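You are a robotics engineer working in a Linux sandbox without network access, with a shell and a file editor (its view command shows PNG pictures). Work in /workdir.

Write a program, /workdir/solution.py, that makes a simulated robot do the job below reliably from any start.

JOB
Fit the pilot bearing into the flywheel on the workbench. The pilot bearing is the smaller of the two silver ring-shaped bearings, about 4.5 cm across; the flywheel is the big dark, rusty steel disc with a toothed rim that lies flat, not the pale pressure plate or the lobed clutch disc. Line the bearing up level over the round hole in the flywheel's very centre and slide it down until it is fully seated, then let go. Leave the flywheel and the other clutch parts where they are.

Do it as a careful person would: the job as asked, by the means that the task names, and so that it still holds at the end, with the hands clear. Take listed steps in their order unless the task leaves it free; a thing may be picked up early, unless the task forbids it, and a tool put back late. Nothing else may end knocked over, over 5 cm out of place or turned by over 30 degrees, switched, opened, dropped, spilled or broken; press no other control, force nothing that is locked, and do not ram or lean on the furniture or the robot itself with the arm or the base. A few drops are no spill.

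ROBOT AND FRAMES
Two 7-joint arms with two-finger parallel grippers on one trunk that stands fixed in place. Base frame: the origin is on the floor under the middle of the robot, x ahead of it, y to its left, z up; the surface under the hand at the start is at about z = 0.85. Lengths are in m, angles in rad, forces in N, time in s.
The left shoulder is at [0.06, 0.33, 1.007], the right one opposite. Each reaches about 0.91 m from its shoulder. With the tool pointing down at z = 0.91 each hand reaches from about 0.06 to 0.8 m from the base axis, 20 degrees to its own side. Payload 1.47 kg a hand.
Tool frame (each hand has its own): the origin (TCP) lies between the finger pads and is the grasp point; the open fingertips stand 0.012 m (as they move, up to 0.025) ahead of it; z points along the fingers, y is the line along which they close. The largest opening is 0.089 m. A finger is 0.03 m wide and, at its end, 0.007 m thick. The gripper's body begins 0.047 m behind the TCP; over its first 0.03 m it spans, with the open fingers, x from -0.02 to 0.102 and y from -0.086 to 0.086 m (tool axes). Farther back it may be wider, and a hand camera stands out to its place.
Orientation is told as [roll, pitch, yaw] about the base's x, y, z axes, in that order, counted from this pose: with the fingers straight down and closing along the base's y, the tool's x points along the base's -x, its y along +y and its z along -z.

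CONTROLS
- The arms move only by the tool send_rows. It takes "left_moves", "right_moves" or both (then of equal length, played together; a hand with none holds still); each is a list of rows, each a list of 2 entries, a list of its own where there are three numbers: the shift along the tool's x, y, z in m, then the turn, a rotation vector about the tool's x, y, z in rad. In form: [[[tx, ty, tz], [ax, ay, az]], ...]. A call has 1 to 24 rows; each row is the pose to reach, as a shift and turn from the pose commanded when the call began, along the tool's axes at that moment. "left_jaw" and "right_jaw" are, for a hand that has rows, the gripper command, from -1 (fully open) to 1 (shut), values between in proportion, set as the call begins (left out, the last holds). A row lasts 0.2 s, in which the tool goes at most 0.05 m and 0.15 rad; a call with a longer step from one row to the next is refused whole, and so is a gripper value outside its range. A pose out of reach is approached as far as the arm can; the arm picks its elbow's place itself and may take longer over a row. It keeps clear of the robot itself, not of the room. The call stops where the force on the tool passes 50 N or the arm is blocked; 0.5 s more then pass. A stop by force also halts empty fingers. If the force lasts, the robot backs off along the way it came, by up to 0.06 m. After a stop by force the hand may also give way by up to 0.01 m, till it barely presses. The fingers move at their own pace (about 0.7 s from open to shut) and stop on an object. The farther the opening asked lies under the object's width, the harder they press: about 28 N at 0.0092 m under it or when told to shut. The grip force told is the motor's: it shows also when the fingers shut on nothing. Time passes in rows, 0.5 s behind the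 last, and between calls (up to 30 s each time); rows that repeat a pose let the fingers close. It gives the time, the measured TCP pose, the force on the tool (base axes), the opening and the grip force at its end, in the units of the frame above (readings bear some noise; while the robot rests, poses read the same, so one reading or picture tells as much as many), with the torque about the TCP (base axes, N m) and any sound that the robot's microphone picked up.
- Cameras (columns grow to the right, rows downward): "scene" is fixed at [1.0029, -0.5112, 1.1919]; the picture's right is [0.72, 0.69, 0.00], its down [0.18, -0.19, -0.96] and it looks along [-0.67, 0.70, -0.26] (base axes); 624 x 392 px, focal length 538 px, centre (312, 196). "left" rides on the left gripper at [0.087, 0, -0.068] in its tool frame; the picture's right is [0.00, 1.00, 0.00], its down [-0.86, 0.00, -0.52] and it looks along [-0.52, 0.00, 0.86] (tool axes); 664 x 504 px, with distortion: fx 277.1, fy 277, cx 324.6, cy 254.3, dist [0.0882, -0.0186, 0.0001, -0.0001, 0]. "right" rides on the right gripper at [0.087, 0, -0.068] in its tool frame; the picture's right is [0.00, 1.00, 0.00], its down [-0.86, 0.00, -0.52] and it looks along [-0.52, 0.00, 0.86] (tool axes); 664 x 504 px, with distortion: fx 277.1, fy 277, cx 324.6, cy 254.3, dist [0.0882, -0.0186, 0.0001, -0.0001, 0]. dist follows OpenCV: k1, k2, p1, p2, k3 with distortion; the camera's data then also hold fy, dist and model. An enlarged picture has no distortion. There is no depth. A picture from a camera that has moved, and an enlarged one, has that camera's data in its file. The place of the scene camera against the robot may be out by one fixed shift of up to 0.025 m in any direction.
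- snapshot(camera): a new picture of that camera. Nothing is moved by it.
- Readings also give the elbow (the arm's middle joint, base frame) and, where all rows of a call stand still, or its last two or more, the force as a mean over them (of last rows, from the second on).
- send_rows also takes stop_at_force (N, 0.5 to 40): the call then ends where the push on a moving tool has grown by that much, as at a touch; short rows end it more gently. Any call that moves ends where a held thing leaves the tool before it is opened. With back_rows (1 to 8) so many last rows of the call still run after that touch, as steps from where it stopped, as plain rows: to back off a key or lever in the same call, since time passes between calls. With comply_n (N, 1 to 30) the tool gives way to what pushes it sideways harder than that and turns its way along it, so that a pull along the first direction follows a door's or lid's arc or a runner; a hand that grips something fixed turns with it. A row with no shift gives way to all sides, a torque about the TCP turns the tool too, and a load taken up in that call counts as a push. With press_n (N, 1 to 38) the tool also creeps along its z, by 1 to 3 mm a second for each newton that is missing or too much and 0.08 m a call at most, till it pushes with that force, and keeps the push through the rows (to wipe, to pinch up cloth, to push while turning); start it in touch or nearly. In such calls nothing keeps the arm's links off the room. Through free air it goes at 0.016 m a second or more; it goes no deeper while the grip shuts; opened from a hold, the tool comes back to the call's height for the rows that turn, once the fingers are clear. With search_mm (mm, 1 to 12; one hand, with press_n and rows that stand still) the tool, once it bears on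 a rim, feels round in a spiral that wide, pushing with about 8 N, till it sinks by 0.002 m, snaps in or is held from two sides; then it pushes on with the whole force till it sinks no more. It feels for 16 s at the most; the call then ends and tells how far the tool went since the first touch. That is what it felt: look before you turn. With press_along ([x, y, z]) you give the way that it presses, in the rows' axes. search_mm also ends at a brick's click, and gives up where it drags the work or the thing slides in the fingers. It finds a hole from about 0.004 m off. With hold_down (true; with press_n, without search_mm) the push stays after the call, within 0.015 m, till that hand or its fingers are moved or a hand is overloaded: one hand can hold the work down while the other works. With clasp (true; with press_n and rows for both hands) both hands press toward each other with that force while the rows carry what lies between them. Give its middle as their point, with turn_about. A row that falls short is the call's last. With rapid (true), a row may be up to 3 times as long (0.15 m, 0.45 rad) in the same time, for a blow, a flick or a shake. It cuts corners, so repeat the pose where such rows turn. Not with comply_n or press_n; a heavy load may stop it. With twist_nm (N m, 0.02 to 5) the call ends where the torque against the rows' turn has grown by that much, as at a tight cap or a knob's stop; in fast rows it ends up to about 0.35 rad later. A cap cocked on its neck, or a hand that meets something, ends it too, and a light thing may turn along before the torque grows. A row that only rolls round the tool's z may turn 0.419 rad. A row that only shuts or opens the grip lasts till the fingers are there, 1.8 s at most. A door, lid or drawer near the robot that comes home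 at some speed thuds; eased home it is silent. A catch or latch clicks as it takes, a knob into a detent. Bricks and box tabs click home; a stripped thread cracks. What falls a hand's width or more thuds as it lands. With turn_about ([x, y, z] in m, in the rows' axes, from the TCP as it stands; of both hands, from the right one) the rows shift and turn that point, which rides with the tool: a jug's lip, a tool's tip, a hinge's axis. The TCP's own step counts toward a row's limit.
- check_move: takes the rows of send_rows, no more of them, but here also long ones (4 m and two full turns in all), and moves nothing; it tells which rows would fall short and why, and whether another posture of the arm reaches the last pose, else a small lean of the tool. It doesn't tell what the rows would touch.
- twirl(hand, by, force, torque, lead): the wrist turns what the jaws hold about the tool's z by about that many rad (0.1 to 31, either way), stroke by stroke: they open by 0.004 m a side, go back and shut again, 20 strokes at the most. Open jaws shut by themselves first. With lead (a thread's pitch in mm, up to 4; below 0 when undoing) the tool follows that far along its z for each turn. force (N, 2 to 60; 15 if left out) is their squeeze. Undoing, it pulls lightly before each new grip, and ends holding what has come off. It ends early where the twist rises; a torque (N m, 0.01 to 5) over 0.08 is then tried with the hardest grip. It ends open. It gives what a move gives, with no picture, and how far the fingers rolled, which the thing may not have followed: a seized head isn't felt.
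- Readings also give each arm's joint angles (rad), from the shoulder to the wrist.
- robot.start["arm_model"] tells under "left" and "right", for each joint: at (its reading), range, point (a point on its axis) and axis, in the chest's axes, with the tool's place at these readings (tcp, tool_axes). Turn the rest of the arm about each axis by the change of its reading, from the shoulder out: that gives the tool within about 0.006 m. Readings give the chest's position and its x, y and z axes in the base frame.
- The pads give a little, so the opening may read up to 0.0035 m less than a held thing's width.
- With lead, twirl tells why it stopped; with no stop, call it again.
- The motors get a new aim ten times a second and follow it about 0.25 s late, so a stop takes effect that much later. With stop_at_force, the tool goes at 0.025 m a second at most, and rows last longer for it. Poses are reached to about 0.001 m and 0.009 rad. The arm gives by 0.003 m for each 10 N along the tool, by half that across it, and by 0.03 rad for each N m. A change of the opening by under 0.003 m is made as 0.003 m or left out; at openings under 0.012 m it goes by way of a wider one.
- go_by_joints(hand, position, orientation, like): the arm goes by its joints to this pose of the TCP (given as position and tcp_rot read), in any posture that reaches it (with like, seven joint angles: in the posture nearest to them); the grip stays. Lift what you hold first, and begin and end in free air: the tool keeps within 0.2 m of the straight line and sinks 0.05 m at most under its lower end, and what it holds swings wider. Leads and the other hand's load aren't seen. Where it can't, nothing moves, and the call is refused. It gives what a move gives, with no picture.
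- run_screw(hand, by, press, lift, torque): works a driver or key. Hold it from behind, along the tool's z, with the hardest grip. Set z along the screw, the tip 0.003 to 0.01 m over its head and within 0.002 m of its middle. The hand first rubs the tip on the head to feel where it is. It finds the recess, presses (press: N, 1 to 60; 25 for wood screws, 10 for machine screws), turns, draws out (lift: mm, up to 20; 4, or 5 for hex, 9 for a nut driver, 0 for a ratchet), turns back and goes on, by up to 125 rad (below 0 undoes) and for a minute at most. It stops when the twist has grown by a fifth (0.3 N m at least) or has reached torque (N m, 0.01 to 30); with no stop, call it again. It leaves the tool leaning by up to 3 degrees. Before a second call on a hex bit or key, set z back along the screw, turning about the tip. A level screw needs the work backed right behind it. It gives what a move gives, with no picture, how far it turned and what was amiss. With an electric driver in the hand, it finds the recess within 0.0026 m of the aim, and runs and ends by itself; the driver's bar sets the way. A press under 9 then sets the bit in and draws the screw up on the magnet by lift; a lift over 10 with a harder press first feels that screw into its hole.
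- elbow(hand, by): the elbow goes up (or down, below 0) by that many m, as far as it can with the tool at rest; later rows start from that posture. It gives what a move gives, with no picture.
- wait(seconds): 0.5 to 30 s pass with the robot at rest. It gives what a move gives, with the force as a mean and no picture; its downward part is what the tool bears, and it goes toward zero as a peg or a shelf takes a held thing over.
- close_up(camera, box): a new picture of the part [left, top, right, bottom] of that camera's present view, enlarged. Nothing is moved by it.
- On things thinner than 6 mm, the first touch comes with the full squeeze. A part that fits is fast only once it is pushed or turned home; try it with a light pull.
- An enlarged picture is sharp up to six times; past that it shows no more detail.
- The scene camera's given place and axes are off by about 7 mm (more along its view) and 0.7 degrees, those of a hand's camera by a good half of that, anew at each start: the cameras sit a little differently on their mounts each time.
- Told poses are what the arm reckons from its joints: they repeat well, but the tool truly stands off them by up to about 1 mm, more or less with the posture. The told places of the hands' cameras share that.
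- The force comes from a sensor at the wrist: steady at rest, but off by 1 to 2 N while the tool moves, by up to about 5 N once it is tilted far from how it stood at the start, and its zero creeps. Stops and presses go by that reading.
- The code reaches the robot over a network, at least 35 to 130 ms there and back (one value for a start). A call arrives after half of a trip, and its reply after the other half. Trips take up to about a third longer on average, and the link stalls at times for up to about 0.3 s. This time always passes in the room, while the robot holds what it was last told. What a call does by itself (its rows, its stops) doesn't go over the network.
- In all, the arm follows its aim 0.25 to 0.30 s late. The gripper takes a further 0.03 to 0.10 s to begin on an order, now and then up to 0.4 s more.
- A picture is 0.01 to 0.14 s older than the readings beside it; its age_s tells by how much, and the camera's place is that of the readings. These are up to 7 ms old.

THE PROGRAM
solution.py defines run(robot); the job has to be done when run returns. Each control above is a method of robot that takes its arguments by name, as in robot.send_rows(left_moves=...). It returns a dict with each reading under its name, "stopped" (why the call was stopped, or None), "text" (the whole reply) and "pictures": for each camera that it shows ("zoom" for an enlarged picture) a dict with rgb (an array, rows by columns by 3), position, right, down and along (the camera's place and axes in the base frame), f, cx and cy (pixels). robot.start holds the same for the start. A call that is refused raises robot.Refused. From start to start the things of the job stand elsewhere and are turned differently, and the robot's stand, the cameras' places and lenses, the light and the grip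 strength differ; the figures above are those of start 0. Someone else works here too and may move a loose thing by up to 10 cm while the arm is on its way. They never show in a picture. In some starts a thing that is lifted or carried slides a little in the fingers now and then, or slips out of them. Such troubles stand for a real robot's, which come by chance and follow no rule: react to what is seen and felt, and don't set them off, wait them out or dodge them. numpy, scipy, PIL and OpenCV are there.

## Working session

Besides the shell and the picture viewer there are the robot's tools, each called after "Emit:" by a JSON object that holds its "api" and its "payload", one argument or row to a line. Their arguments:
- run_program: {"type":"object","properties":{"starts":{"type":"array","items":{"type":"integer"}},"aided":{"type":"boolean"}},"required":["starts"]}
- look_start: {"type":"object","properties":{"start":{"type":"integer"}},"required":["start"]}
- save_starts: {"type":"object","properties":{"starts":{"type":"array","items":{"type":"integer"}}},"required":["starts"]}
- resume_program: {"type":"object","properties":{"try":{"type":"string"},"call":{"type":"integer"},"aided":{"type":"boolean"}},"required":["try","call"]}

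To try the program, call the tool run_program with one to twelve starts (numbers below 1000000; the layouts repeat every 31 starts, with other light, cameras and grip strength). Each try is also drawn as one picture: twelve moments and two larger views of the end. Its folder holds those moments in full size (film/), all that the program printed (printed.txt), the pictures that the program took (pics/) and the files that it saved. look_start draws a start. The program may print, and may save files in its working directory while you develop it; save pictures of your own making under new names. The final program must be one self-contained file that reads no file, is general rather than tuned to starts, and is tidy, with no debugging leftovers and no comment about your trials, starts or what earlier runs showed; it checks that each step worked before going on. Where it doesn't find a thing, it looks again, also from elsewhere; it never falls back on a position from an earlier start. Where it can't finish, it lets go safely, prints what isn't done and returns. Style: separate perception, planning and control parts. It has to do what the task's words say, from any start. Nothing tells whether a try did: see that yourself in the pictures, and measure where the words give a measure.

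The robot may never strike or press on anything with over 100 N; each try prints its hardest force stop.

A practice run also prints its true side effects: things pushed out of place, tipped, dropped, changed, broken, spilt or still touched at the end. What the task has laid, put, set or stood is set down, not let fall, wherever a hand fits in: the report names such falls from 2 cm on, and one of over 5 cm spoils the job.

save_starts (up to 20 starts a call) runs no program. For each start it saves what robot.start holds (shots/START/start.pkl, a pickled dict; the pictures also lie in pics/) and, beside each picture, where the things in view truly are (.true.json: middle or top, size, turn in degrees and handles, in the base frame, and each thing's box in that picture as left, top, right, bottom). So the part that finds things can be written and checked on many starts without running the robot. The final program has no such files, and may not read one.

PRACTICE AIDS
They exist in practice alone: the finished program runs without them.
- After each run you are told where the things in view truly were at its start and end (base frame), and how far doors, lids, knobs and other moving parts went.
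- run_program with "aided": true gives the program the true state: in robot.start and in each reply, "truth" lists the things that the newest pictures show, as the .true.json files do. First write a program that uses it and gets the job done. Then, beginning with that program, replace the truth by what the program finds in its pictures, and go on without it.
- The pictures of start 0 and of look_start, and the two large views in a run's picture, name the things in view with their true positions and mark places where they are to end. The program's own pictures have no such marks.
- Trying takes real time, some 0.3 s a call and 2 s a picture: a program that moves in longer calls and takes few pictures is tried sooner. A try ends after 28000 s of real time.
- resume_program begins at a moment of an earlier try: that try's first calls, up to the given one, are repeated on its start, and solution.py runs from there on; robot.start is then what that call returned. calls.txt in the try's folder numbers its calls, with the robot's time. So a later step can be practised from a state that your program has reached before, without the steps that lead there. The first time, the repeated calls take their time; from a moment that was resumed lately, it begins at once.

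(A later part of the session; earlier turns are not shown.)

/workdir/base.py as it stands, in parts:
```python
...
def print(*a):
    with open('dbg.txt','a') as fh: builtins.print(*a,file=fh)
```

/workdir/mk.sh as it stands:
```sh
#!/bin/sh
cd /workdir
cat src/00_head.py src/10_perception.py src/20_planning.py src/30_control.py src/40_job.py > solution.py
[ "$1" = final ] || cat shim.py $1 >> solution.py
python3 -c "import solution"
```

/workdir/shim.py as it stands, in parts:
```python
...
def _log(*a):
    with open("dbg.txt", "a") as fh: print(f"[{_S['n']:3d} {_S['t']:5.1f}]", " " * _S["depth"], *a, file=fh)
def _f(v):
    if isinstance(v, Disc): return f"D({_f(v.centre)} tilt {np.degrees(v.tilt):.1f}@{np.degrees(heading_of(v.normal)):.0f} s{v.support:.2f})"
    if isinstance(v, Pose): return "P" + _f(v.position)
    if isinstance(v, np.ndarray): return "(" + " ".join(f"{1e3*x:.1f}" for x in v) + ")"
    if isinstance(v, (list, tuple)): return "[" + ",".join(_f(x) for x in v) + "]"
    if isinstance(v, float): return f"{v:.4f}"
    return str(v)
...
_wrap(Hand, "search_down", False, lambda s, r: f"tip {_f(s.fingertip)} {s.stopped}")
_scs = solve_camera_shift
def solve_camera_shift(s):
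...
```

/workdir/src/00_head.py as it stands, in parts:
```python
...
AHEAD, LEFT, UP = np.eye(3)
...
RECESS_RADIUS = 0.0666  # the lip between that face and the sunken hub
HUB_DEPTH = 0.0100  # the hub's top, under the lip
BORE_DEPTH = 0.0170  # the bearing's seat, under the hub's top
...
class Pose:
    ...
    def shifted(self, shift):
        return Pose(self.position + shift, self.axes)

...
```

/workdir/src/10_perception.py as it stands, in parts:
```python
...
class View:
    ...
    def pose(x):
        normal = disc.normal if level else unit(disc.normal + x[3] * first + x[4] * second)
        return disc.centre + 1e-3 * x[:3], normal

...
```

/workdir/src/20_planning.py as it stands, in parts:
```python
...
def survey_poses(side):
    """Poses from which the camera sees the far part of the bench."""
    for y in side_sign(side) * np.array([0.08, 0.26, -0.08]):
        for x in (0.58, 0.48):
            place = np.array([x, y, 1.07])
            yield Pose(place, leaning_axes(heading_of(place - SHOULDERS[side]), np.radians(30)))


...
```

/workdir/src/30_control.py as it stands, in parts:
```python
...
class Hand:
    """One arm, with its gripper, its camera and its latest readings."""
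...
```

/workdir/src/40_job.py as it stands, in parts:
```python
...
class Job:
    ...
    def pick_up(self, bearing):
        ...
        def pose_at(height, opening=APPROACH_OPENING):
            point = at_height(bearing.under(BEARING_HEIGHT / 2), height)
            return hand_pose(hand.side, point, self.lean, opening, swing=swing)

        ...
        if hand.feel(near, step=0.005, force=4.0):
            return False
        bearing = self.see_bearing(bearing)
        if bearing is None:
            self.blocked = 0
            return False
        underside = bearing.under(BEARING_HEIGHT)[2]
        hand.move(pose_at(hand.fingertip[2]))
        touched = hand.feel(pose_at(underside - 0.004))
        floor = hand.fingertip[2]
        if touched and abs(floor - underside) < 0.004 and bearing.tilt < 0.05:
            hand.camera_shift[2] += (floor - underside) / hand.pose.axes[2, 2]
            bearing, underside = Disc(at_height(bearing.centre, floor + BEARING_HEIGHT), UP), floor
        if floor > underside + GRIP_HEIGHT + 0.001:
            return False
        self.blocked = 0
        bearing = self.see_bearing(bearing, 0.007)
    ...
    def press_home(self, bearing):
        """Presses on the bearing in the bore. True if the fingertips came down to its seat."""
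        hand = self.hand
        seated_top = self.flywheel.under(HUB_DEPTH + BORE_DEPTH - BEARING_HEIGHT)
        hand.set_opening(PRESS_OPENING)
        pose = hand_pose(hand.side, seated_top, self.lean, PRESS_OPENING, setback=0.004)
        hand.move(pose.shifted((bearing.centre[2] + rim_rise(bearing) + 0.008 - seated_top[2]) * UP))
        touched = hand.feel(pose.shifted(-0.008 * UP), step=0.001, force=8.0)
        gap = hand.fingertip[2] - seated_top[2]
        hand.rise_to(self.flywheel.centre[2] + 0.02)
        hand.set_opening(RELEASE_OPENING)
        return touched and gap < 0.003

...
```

Emit:
{"api": "run_program", "payload": {
  "starts": [0,5],
  "aided": true
}}

```text
start 0: the program ran to its end; ended at 93 s after 66 calls; force stops 0; side effects: none; picture: runs/012_start0/film.png
truly, at the start (base frame, m): pilot bearing middle [0.521, -0.124, 0.855], turned -13.0 degrees; flywheel's centre bore top [0.741, 0.054, 0.857], turned -90.0 degrees; cover bolt middle [0.62, 0.086, 0.884], turned -90.0 degrees; small washer middle [0.624, 0.21, 0.853], turned -90.0 degrees; plastic tag middle [0.63, 0.015, 0.851], turned -90.0 degrees; black card end middle [0.665, 0.218, 0.853], turned to 0.0 degrees (shut 0.0, open 150.0); plastic tag middle [0.631, -0.219, 0.851], turned -90.0 degrees; cover bolt middle [0.653, -0.034, 0.884], turned -90.0 degrees; cover bolt middle [0.709, 0.175, 0.884], turned -90.0 degrees; purple battery pack release button middle [0.723, 0.266, 0.895], slid to -0.0 (shut 0.0, open 0.003)
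truly, at the end (base frame, m): pilot bearing middle [0.741, 0.054, 0.863], turned -5.0 degrees; flywheel's centre bore top [0.741, 0.054, 0.857], turned -90.0 degrees; cover bolt middle [0.652, -0.034, 0.884], turned -90.0 degrees; plastic tag middle [0.631, -0.219, 0.851], turned -90.0 degrees; pressure plate middle [0.735, -0.161, 0.894], turned -90.0 degrees; plastic tag middle [0.63, 0.015, 0.851], turned -90.0 degrees; cover bolt middle [0.62, 0.087, 0.884], turned -90.0 degrees; round cream release button middle [0.724, -0.336, 0.9], slid to -0.0 (shut 0.0, open 0.004); cardboard sheet middle [0.775, -0.037, 0.855], turned -90.0 degrees; flywheel middle [0.741, 0.054, 0.875], turned -90.0 degrees; terminal clamp bolt middle [0.68, -0.337, 0.861], turned to -0.0 degrees (shut 0.0, open 720.0); red box flap middle [0.677, -0.339, 0.851], turned -90.0 degrees; battery terminal clamp middle [0.682, -0.358, 0.859], turned -98.0 degrees; vice jaw middle [0.32, 0.76, 0.92], slid to 0.0 (shut 0.0, open 0.08); dusty battery pack middle [0.775, -0.326, 0.884], turned -85.0 degrees; vice screw bar middle [0.245, 0.76, 0.896], turned to 0.0 degrees (shut 0.0, open 200.0)
truly, parts that move: black card end turns from 0 (shut) to 150 (open) degrees: 0 at the start, 0 to 0 on the way, 0 at the end; purple battery pack release button slides from 0 (shut) to 3 (open) mm: -0 at the start, -0 to -0 on the way, -0 at the end; vice jaw slides from 0 (shut) to 80 (open) mm: 0 at the start, 0 to 0 on the way, 0 at the end; vice screw bar turns from 0 (shut) to 200 (open) degrees: 0 at the start, 0 to 0 on the way, 0 at the end; round cream release button slides from 0 (shut) to 4 (open) mm: -0 at the start, -0 to -0 on the way, -0 at the end; terminal clamp bolt turns from 0 (shut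) to 720 (open) degrees: -0 at the start, -0 to -0 on the way, -0 at the end; black card end turns from 0 (shut) to 150 (open) degrees: 0 at the start, 0 to 0 on the way, 0 at the end; black card end turns from 0 (shut) to 150 (open) degrees: 0 at the start, 0 to 0 on the way, 0 at the end
The pilot bearing is seated in the flywheel.

start 5: the program ran to its end; ended at 150 s after 115 calls; force stops 0; side effects: none; picture: runs/012_start5/film.png
truly, at the start (base frame, m): pilot bearing middle [0.426, 0.003, 0.855], turned -89.0 degrees; flywheel's centre bore top [0.791, -0.046, 0.857], turned -90.0 degrees; cover bolt middle [0.67, -0.014, 0.884], turned -90.0 degrees; cover bolt middle [0.703, -0.134, 0.884], turned -90.0 degrees; plastic tag middle [0.68, -0.085, 0.851], turned -90.0 degrees; small washer middle [0.674, 0.11, 0.853], turned -90.0 degrees; plastic tag middle [0.681, -0.319, 0.851], turned -90.0 degrees
truly, at the end (base frame, m): pilot bearing middle [0.791, -0.046, 0.863], turned -106.0 degrees; flywheel's centre bore top [0.791, -0.046, 0.857], turned -90.0 degrees; cover bolt middle [0.702, -0.134, 0.884], turned -90.0 degrees; cover bolt middle [0.67, -0.013, 0.884], turned -90.0 degrees; plastic tag middle [0.68, -0.085, 0.851], turned -90.0 degrees; vice jaw middle [0.37, 0.66, 0.92], slid to 0.0 (shut 0.0, open 0.08); vice screw bar middle [0.295, 0.66, 0.896], turned to 0.0 degrees (shut 0.0, open 200.0); flywheel middle [0.791, -0.046, 0.875], turned -90.0 degrees; pressure plate middle [0.785, -0.261, 0.894], turned -90.0 degrees; plastic tag middle [0.681, -0.319, 0.851], turned -90.0 degrees; cover bolt middle [0.758, 0.075, 0.884], turned -90.0 degrees; small washer middle [0.674, 0.11, 0.853], turned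 -90.0 degrees; cardboard sheet middle [0.825, -0.137, 0.855], turned -90.0 degrees; black card end middle [0.714, 0.118, 0.853], turned to 0.0 degrees (shut 0.0, open 150.0); oily cardboard middle [0.815, -0.025, 0.851], turned -90.0 degrees; flattened wiper sleeve middle [0.78, 0.116, 0.853], turned -90.0 degrees
truly, parts that move: black card end turns from 0 (shut) to 150 (open) degrees: 0 at the start, 0 to 0 on the way, 0 at the end; purple battery pack release button slides from 0 (shut) to 3 (open) mm: -0 at the start, -0 to -0 on the way, -0 at the end; parts scale tare button slides from 0 (shut) to 2 (open) mm: -0 at the start, -0 to -0 on the way, -0 at the end; black card end turns from 0 (shut) to 150 (open) degrees: 0 at the start, 0 to 0 on the way, 0 at the end; black card end turns from 0 (shut) to 150 (open) degrees: 0 at the start, 0 to 0 on the way, 0 at the end; vice jaw slides from 0 (shut) to 80 (open) mm: 0 at the start, 0 to 0 on the way, 0 at the end; vice screw bar turns from 0 (shut) to 200 (open) degrees: 0 at the start, 0 to 0 on the way, 0 at the end; black card end turns from 0 (shut) to 150 (open) degrees: 0 at the start, 0 to 0 on the way, 0 at the end
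The pilot bearing is seated in the flywheel.
```

```bash
cd /workdir && cut -c1-200 runs/012_start0/dbg.txt; echo; cut -c1-200 runs/012_start5/dbg.txt
```

```text
[  0   0.0]  > deploy
[  7  12.8]   find_flywheel = None D((740.4 51.7 875.9) tilt 0.0@0 s0.96)
[  7  12.8]  deploy = None 
[ 15  25.9]  calib (5.0 -2.4 -4.5) miss 0.10
[ 15  25.9]  calibrate_camera = None right shift (5.0 -2.4 -4.5) fly D((740.4 54.7 883.7) tilt 0.0@0 s0.00) lean 22
[ 15  25.9]  > find_bearing
[ 19  29.8]   see_bearing (521.0 -124.0 861.0) -> D((520.5 -123.9 860.3) tilt 0.3@113 s0.99) true [0.521, -0.124, 0.855] 0
[ 19  29.8]  find_bearing = D((520.5 -123.9 860.3) tilt 0.3@113 s0.99) 
[ 19  29.8]  > pick_up
[ 23  38.4]   feel = False tip (518.1 -125.4 872.6) F [0.0, 0.1, 0.2] None
[ 24  38.4]   see_bearing (520.5 -123.9 860.3) -> D((520.3 -123.1 860.5) tilt 0.3@93 s0.84) true [0.521, -0.124, 0.855] 0
[ 26  43.4]   feel = True tip (517.7 -124.1 850.2) F [-0.2, -0.3, 0.7] stopped in row 14 (right hand): the force on the tool change
[ 27  43.4]   see_bearing (520.3 -123.1 861.2) -> D((520.0 -123.0 860.9) tilt 0.3@100 s0.84) true [0.521, -0.124, 0.855] 0
[ 33  49.9]   see_held = D((519.8 -122.6 860.9) tilt 0.3@102 s0.82) free 4.7 back 2.8 off (-220.6 -177.4 -23.9) op 0.0435 true [0.521, -0.123, 0.855] 0
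[ 33  49.9]  pick_up = True 
[ 33  49.9]  > carry
[ 37  58.6]  carry = True 
[ 37  58.6]  > insert
[ 38  58.6]   see_held = D((739.9 54.5 916.4) tilt 0.0@24 s0.72) free 4.0 back 2.8 off (-0.6 -0.3 31.6) op 0.0435 true [0.741, 0.054, 0.911] 0
[ 39  58.6]   see_flywheel = True D((739.9 54.5 884.5) tilt 0.0@0 s0.63)
[ 44  63.9]   see_held = D((739.6 55.2 886.6) tilt 0.1@56 s0.75) free 4.7 back 2.7 off (-0.3 0.6 1.1) op 0.0435 true [0.741, 0.054, 0.881] 0
[ 45  63.9]   see_flywheel = True D((739.7 54.9 884.6) tilt 0.0@0 s0.67)
[ 46  67.0]   feel = True tip (737.9 53.1 875.9) F [-0.5, 0.1, 0.8] stopped in row 9 (right hand): the force on the tool changed
[ 47  67.0]   see_held = D((739.7 55.5 882.0) tilt 0.1@65 s0.76) free 4.8 back 2.8 off (0.0 0.7 -3.5) op 0.0435 true [0.741, 0.055, 0.877] 0
[ 48  67.0]   see_flywheel = True D((739.6 55.2 884.5) tilt 0.0@0 s0.63)
[ 48  67.0]  insert = True 
[ 49  69.1]  > inspect_bore
[ 52  71.7]   see_flywheel = True D((739.7 54.7 883.8) tilt 0.0@0 s0.93)
[ 53  71.7]   see_bearing (739.7 54.7 873.8) -> D((739.8 54.8 868.6) tilt 0.3@108 s0.99) true [0.741, 0.054, 0.863] 0
[ 53  71.7]  inspect_bore = D((739.8 54.8 868.6) tilt 0.3@108 s0.99) 
[ 53  71.7]  > press_home
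[ 56  80.0]   feel = True tip (736.4 53.5 868.7) F [-0.5, 0.1, 1.0] stopped in row 19 (right hand): the force on the tool change
[ 59  84.3]  press_home = True 
[ 59  84.3]  > inspect_bore
[ 61  85.8]   see_flywheel = True D((739.7 54.7 884.2) tilt 0.0@0 s0.93)
[ 62  85.8]   see_bearing (739.7 54.7 874.2) -> D((740.0 54.7 868.6) tilt 0.4@91 s0.99) true [0.741, 0.054, 0.863] 0
[ 62  85.8]  inspect_bore = D((740.0 54.7 868.6) tilt 0.4@91 s0.99) 
[ 62  85.8]  > withdraw
[ 62  85.8]   > empty_hand
[ 62  85.8]   empty_hand = None 
[ 66  92.9]  withdraw = None 
[ 66  92.9]  cpu 6.036056492

[  0   0.0]  > deploy
[ 15  21.4]   find_flywheel = None D((792.9 -44.1 886.8) tilt 0.0@0 s0.95)
[ 15  21.4]  deploy = None 
[ 15  21.4]  > deploy
[ 22  34.8]   find_flywheel = None D((790.7 -44.6 880.0) tilt 0.0@0 s0.95)
[ 22  34.8]  deploy = None 
[ 30  46.8]  calib (3.3 0.2 -4.2) miss 0.42
[ 30  46.8]  calibrate_camera = None right shift (3.3 0.2 -4.2) fly D((790.8 -45.1 884.8) tilt 0.0@0 s0.00) lean 25
[ 30  46.8]  > find_bearing
[ 34  50.9]   see_bearing (426.0 4.0 861.0) -> D((425.7 3.4 861.5) tilt 0.5@-131 s0.97) true [0.426, 0.003, 0.855] 0
[ 34  50.9]  find_bearing = D((425.7 3.4 861.5) tilt 0.5@-131 s0.97) 
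[ 34  50.9]  > pick_up
[ 38  58.9]   feel = False tip (423.8 1.1 874.0) F [-0.1, -0.1, 0.2] None
[ 39  58.9]   see_bearing (425.7 3.4 861.5) -> None true [0.392, -0.04, 0.855] 0
[ 39  58.9]  pick_up = False 
[ 39  58.9]  > empty_hand
[ 39  58.9]  empty_hand = None 
[ 39  58.9]  > find_bearing
[ 45  69.0]   see_bearing (392.7 -38.6 861.0) -> D((392.2 -39.5 861.4) tilt 0.4@-150 s0.92) true [0.392, -0.04, 0.855] 0
[ 45  69.0]  find_bearing = D((392.2 -39.5 861.4) tilt 0.4@-150 s0.92) 
[ 45  69.0]  > pick_up
[ 49  77.1]   feel = False tip (390.3 -41.3 874.0) F [-0.2, -0.1, 0.4] None
[ 50  77.1]   see_bearing (392.2 -39.5 861.4) -> D((392.0 -39.8 861.1) tilt 0.2@-164 s0.87) true [0.392, -0.04, 0.855] 0
[ 52  81.7]   feel = True tip (389.7 -41.8 849.8) F [-0.4, 0.0, 1.0] stopped in row 14 (right hand): the force on the tool change
[ 53  81.7]   see_bearing (392.0 -39.8 860.8) -> D((392.0 -39.6 861.0) tilt 0.2@-146 s0.78) true [0.392, -0.04, 0.855] 0
[ 59  87.6]   see_held = D((392.0 -39.9 860.9) tilt 0.2@-147 s0.77) free 4.3 back 2.9 off (-398.8 5.2 -24.9) op 0.0436 true [0.392, -0.04, 0.855] 0
[ 59  87.6]  pick_up = True 
[ 59  87.6]  > carry
[ 63  95.7]  carry = True 
[ 63  95.7]  > insert
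[ 64  95.7]   see_held = D((791.2 -44.1 917.6) tilt 0.1@-172 s0.76) free 4.1 back 3.1 off (0.4 1.0 31.8) op 0.0436 true [0.791, -0.044, 0.912] 0
[ 65  95.7]   see_flywheel = True D((790.8 -45.4 884.4) tilt 0.0@0 s0.62)
[ 70 100.3]   see_held = D((790.8 -44.8 887.9) tilt 0.1@-11 s0.78) free 4.2 back 3.2 off (-0.0 0.7 2.5) op 0.0436 true [0.791, -0.045, 0.883] 0
[ 71 100.3]   see_flywheel = True D((790.9 -45.3 884.1) tilt 0.0@0 s0.56)
[ 76 104.7]   see_held = D((790.9 -44.7 887.8) tilt 0.1@-46 s0.76) free 4.2 back 3.1 off (-0.0 0.6 2.7) op 0.0436 true [0.791, -0.045, 0.883] 0
[ 77 104.7]   see_flywheel = True D((790.8 -45.3 884.1) tilt 0.0@0 s0.60)
[ 82 109.2]   see_held = D((790.8 -45.0 887.6) tilt 0.1@-22 s0.77) free 4.5 back 2.8 off (0.0 0.3 2.4) op 0.0436 true [0.791, -0.045, 0.882] 0
[ 83 109.2]   see_flywheel = True D((790.8 -45.3 884.1) tilt 0.0@0 s0.61)
[ 85 113.0]   feel = True tip (788.1 -45.9 875.6) F [-0.1, 0.1, 0.8] stopped in row 9 (right hand): the force on the tool changed
[ 86 113.0]   see_held = D((790.9 -45.1 882.2) tilt 0.1@53 s0.78) free 4.3 back 2.9 off (0.1 0.3 -2.9) op 0.0436 true [0.791, -0.045, 0.877] 0
[ 87 113.0]   see_flywheel = True D((790.7 -45.6 884.2) tilt 0.0@0 s0.61)
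[ 87 113.0]  insert = True 
[ 88 115.1]  > inspect_bore
[ 91 117.4]   see_flywheel = True D((790.8 -45.0 885.0) tilt 0.0@0 s0.92)
[ 92 117.4]   see_bearing (790.8 -45.0 875.0) -> D((790.8 -45.4 868.6) tilt 0.0@-137 s0.99) true [0.791, -0.046, 0.863] 0
[ 92 117.4]  inspect_bore = D((790.8 -45.4 868.6) tilt 0.0@-137 s0.99) 
[ 92 117.4]  > press_home
[ 95 124.8]   feel = False tip (787.4 -45.8 868.0) F [-2.7, -1.1, 6.8] None
[ 98 128.7]  press_home = False 
[ 98 128.7]  > inspect_bore
[101 130.8]   see_flywheel = True D((790.9 -44.9 884.8) tilt 0.0@0 s0.91)
[102 130.8]   see_bearing (790.9 -44.9 874.8) -> D((790.4 -45.7 868.5) tilt 0.2@-143 s0.99) true [0.791, -0.046, 0.863] 0
[102 130.8]  inspect_bore = D((790.4 -45.7 868.5) tilt 0.2@-143 s0.99) 
[102 130.8]  > press_home
[105 138.6]   feel = True tip (787.5 -46.4 868.5) F [-0.3, -0.1, 1.3] stopped in row 18 (right hand): the force on the tool change
[108 142.4]  press_home = True 
[108 142.4]  > inspect_bore
[110 143.6]   see_flywheel = True D((790.5 -44.9 884.4) tilt 0.0@0 s0.92)
[111 143.6]   see_bearing (790.5 -44.9 874.4) -> D((790.7 -45.5 868.7) tilt 0.2@-139 s1.00) true [0.791, -0.046, 0.863] 0
[111 143.6]  inspect_bore = D((790.7 -45.5 868.7) tilt 0.2@-139 s1.00) 
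[111 143.6]  > withdraw
[111 143.6]   > empty_hand
[111 143.6]   empty_hand = None 
[115 150.1]  withdraw = None 
[115 150.1]  cpu 15.050716969
```

View /workdir/runs/012_start5/film.png

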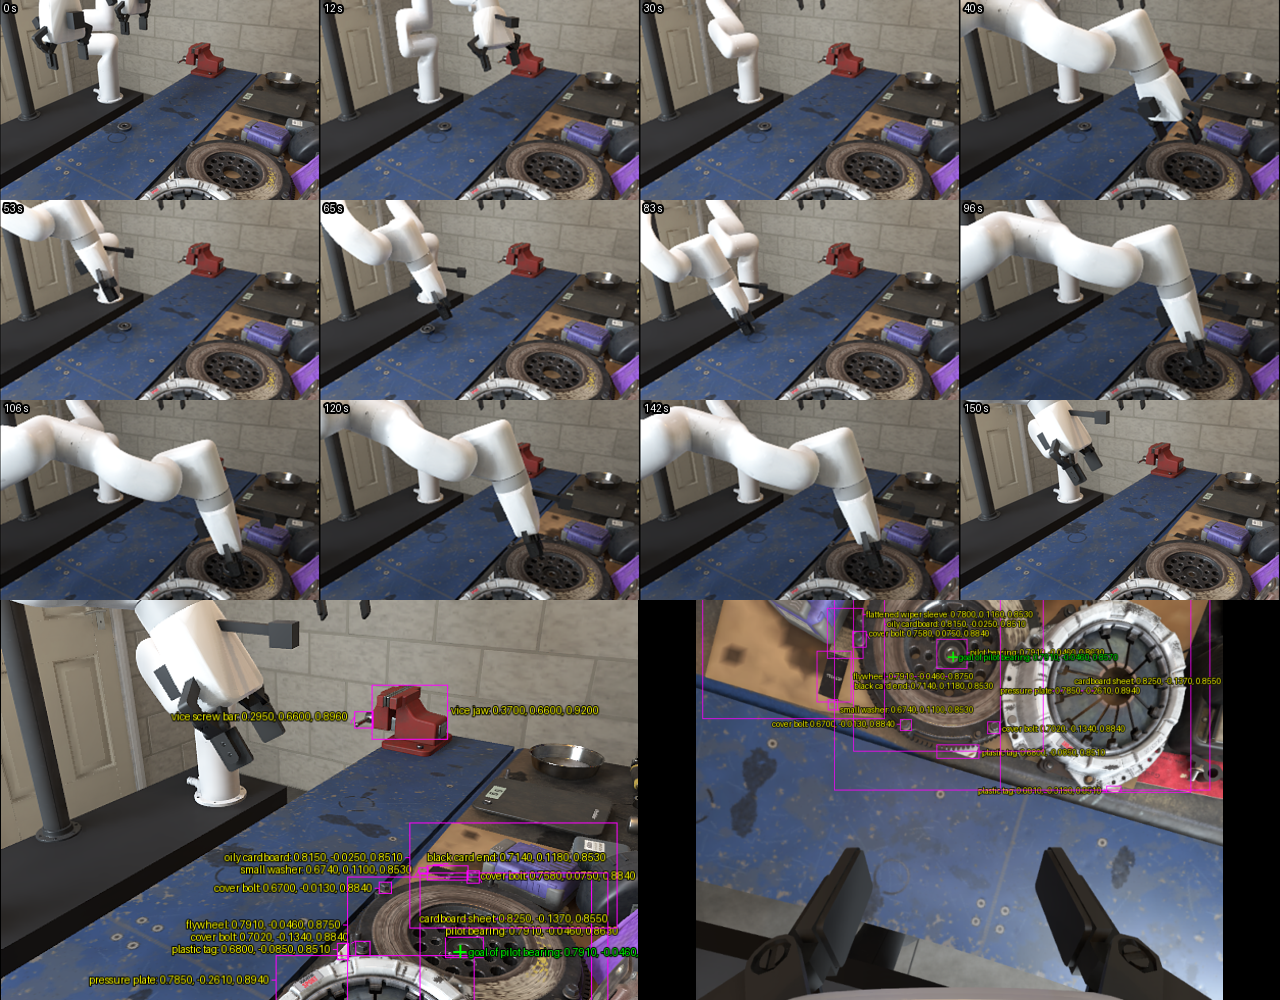

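```bash
cd /workdir && python3 - <<'E'
def sub(f,a,b,n=1):
    s=open(f).read();assert a in s,(f,a);open(f,'w').write(s.replace(a,b))
sub('src/20_planning.py','SHOULDERS[side]), np.radians(30)))','SHOULDERS[side]), np.radians(40)))')
sub('src/40_job.py','pose_at(underside - 0.004)','pose_at(underside - 0.008)')
sub('src/40_job.py','pose.shifted(-0.008 * UP), step=0.001, force=8.0','pose.shifted(-0.016 * UP), step=0.0015, force=8.0')
sub('src/00_head.py','HUB_DEPTH = 0.0100','HUB_DEPTH = 0.0098')
sub('shim.py','_scs = solve','''_mv = Hand.move
def _move(self, target, step=0.035, **k):
    e0 = self.pose.position - target.position
    r = _mv(self, target, step, **k); e = self.pose.position - target.position
    if step == 0.01: _log("settle", _f(e0), "->", _f(e))
    elif r and not k and np.linalg.norm(e) > 0.004: _log("SHORT", _f(target), _f(e))
    return r
Hand.move = _move
_scs = solve''')
E
./mk.sh
cat > sm.py <<'E'
import sys,glob,re,os
for d in sorted(glob.glob(f'runs/{sys.argv[1]}_*'),key=lambda d:int(d.split('start')[1])):
    o=[]
    for l in open(d+'/dbg.txt'):
        n,b=re.match(r'\[\s*(\d+)\s+[\d.]+\]\s*(.*)',l).groups()
        if b.startswith('calib '): o.append('cal'+b.split('miss')[1].rstrip())
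        elif b.startswith('calibrate_camera'): o.append(b.split()[3][0].upper()+b.split()[-1])
        elif b.startswith('find_flywheel'): o.append('fly@'+n)
        elif b.startswith('see_bearing') and '-> None' in b: o.append('none')
        elif b.startswith('see_held'):
            m=re.search(r'tilt ([\d.]+).*free (\S+) back (\S+) off \((\S+) (\S+) (\S+)\)',b)
            if m:
                t,f,bk,x,y,z=map(float,m.groups())
                o.append(f'[t{t:.0f} f{f:.1f}'+(f' {x:.1f},{y:.1f},{z:.1f}]' if abs(x)+abs(y)<20 and z<15 else ']'))
            else: o.append('LOSTVIEW')
        elif re.match(r'(pick_up|carry|insert|press_home) =',b): o.append(b.split()[0][:5]+('+' if 'True' in b else 'X@'+n))
        elif b.startswith('search_down'): o.append('SEARCH')
        elif b.startswith('see_flywheel = False'): o.append('NOLIP')
        elif b.startswith(('STOPPED','REFUSED','SHORT','TEXT')): o.append(b[:60].strip()+'@'+n)
        elif b.startswith('cpu'): o.append(l[1:10])
    print(d[5:],' '.join(o),'|',open(d+'/printed.txt').read().strip()[-90:].replace('The pilot bearing is seated in the flywheel.','OK'))
E
```

```text
(no output)
```

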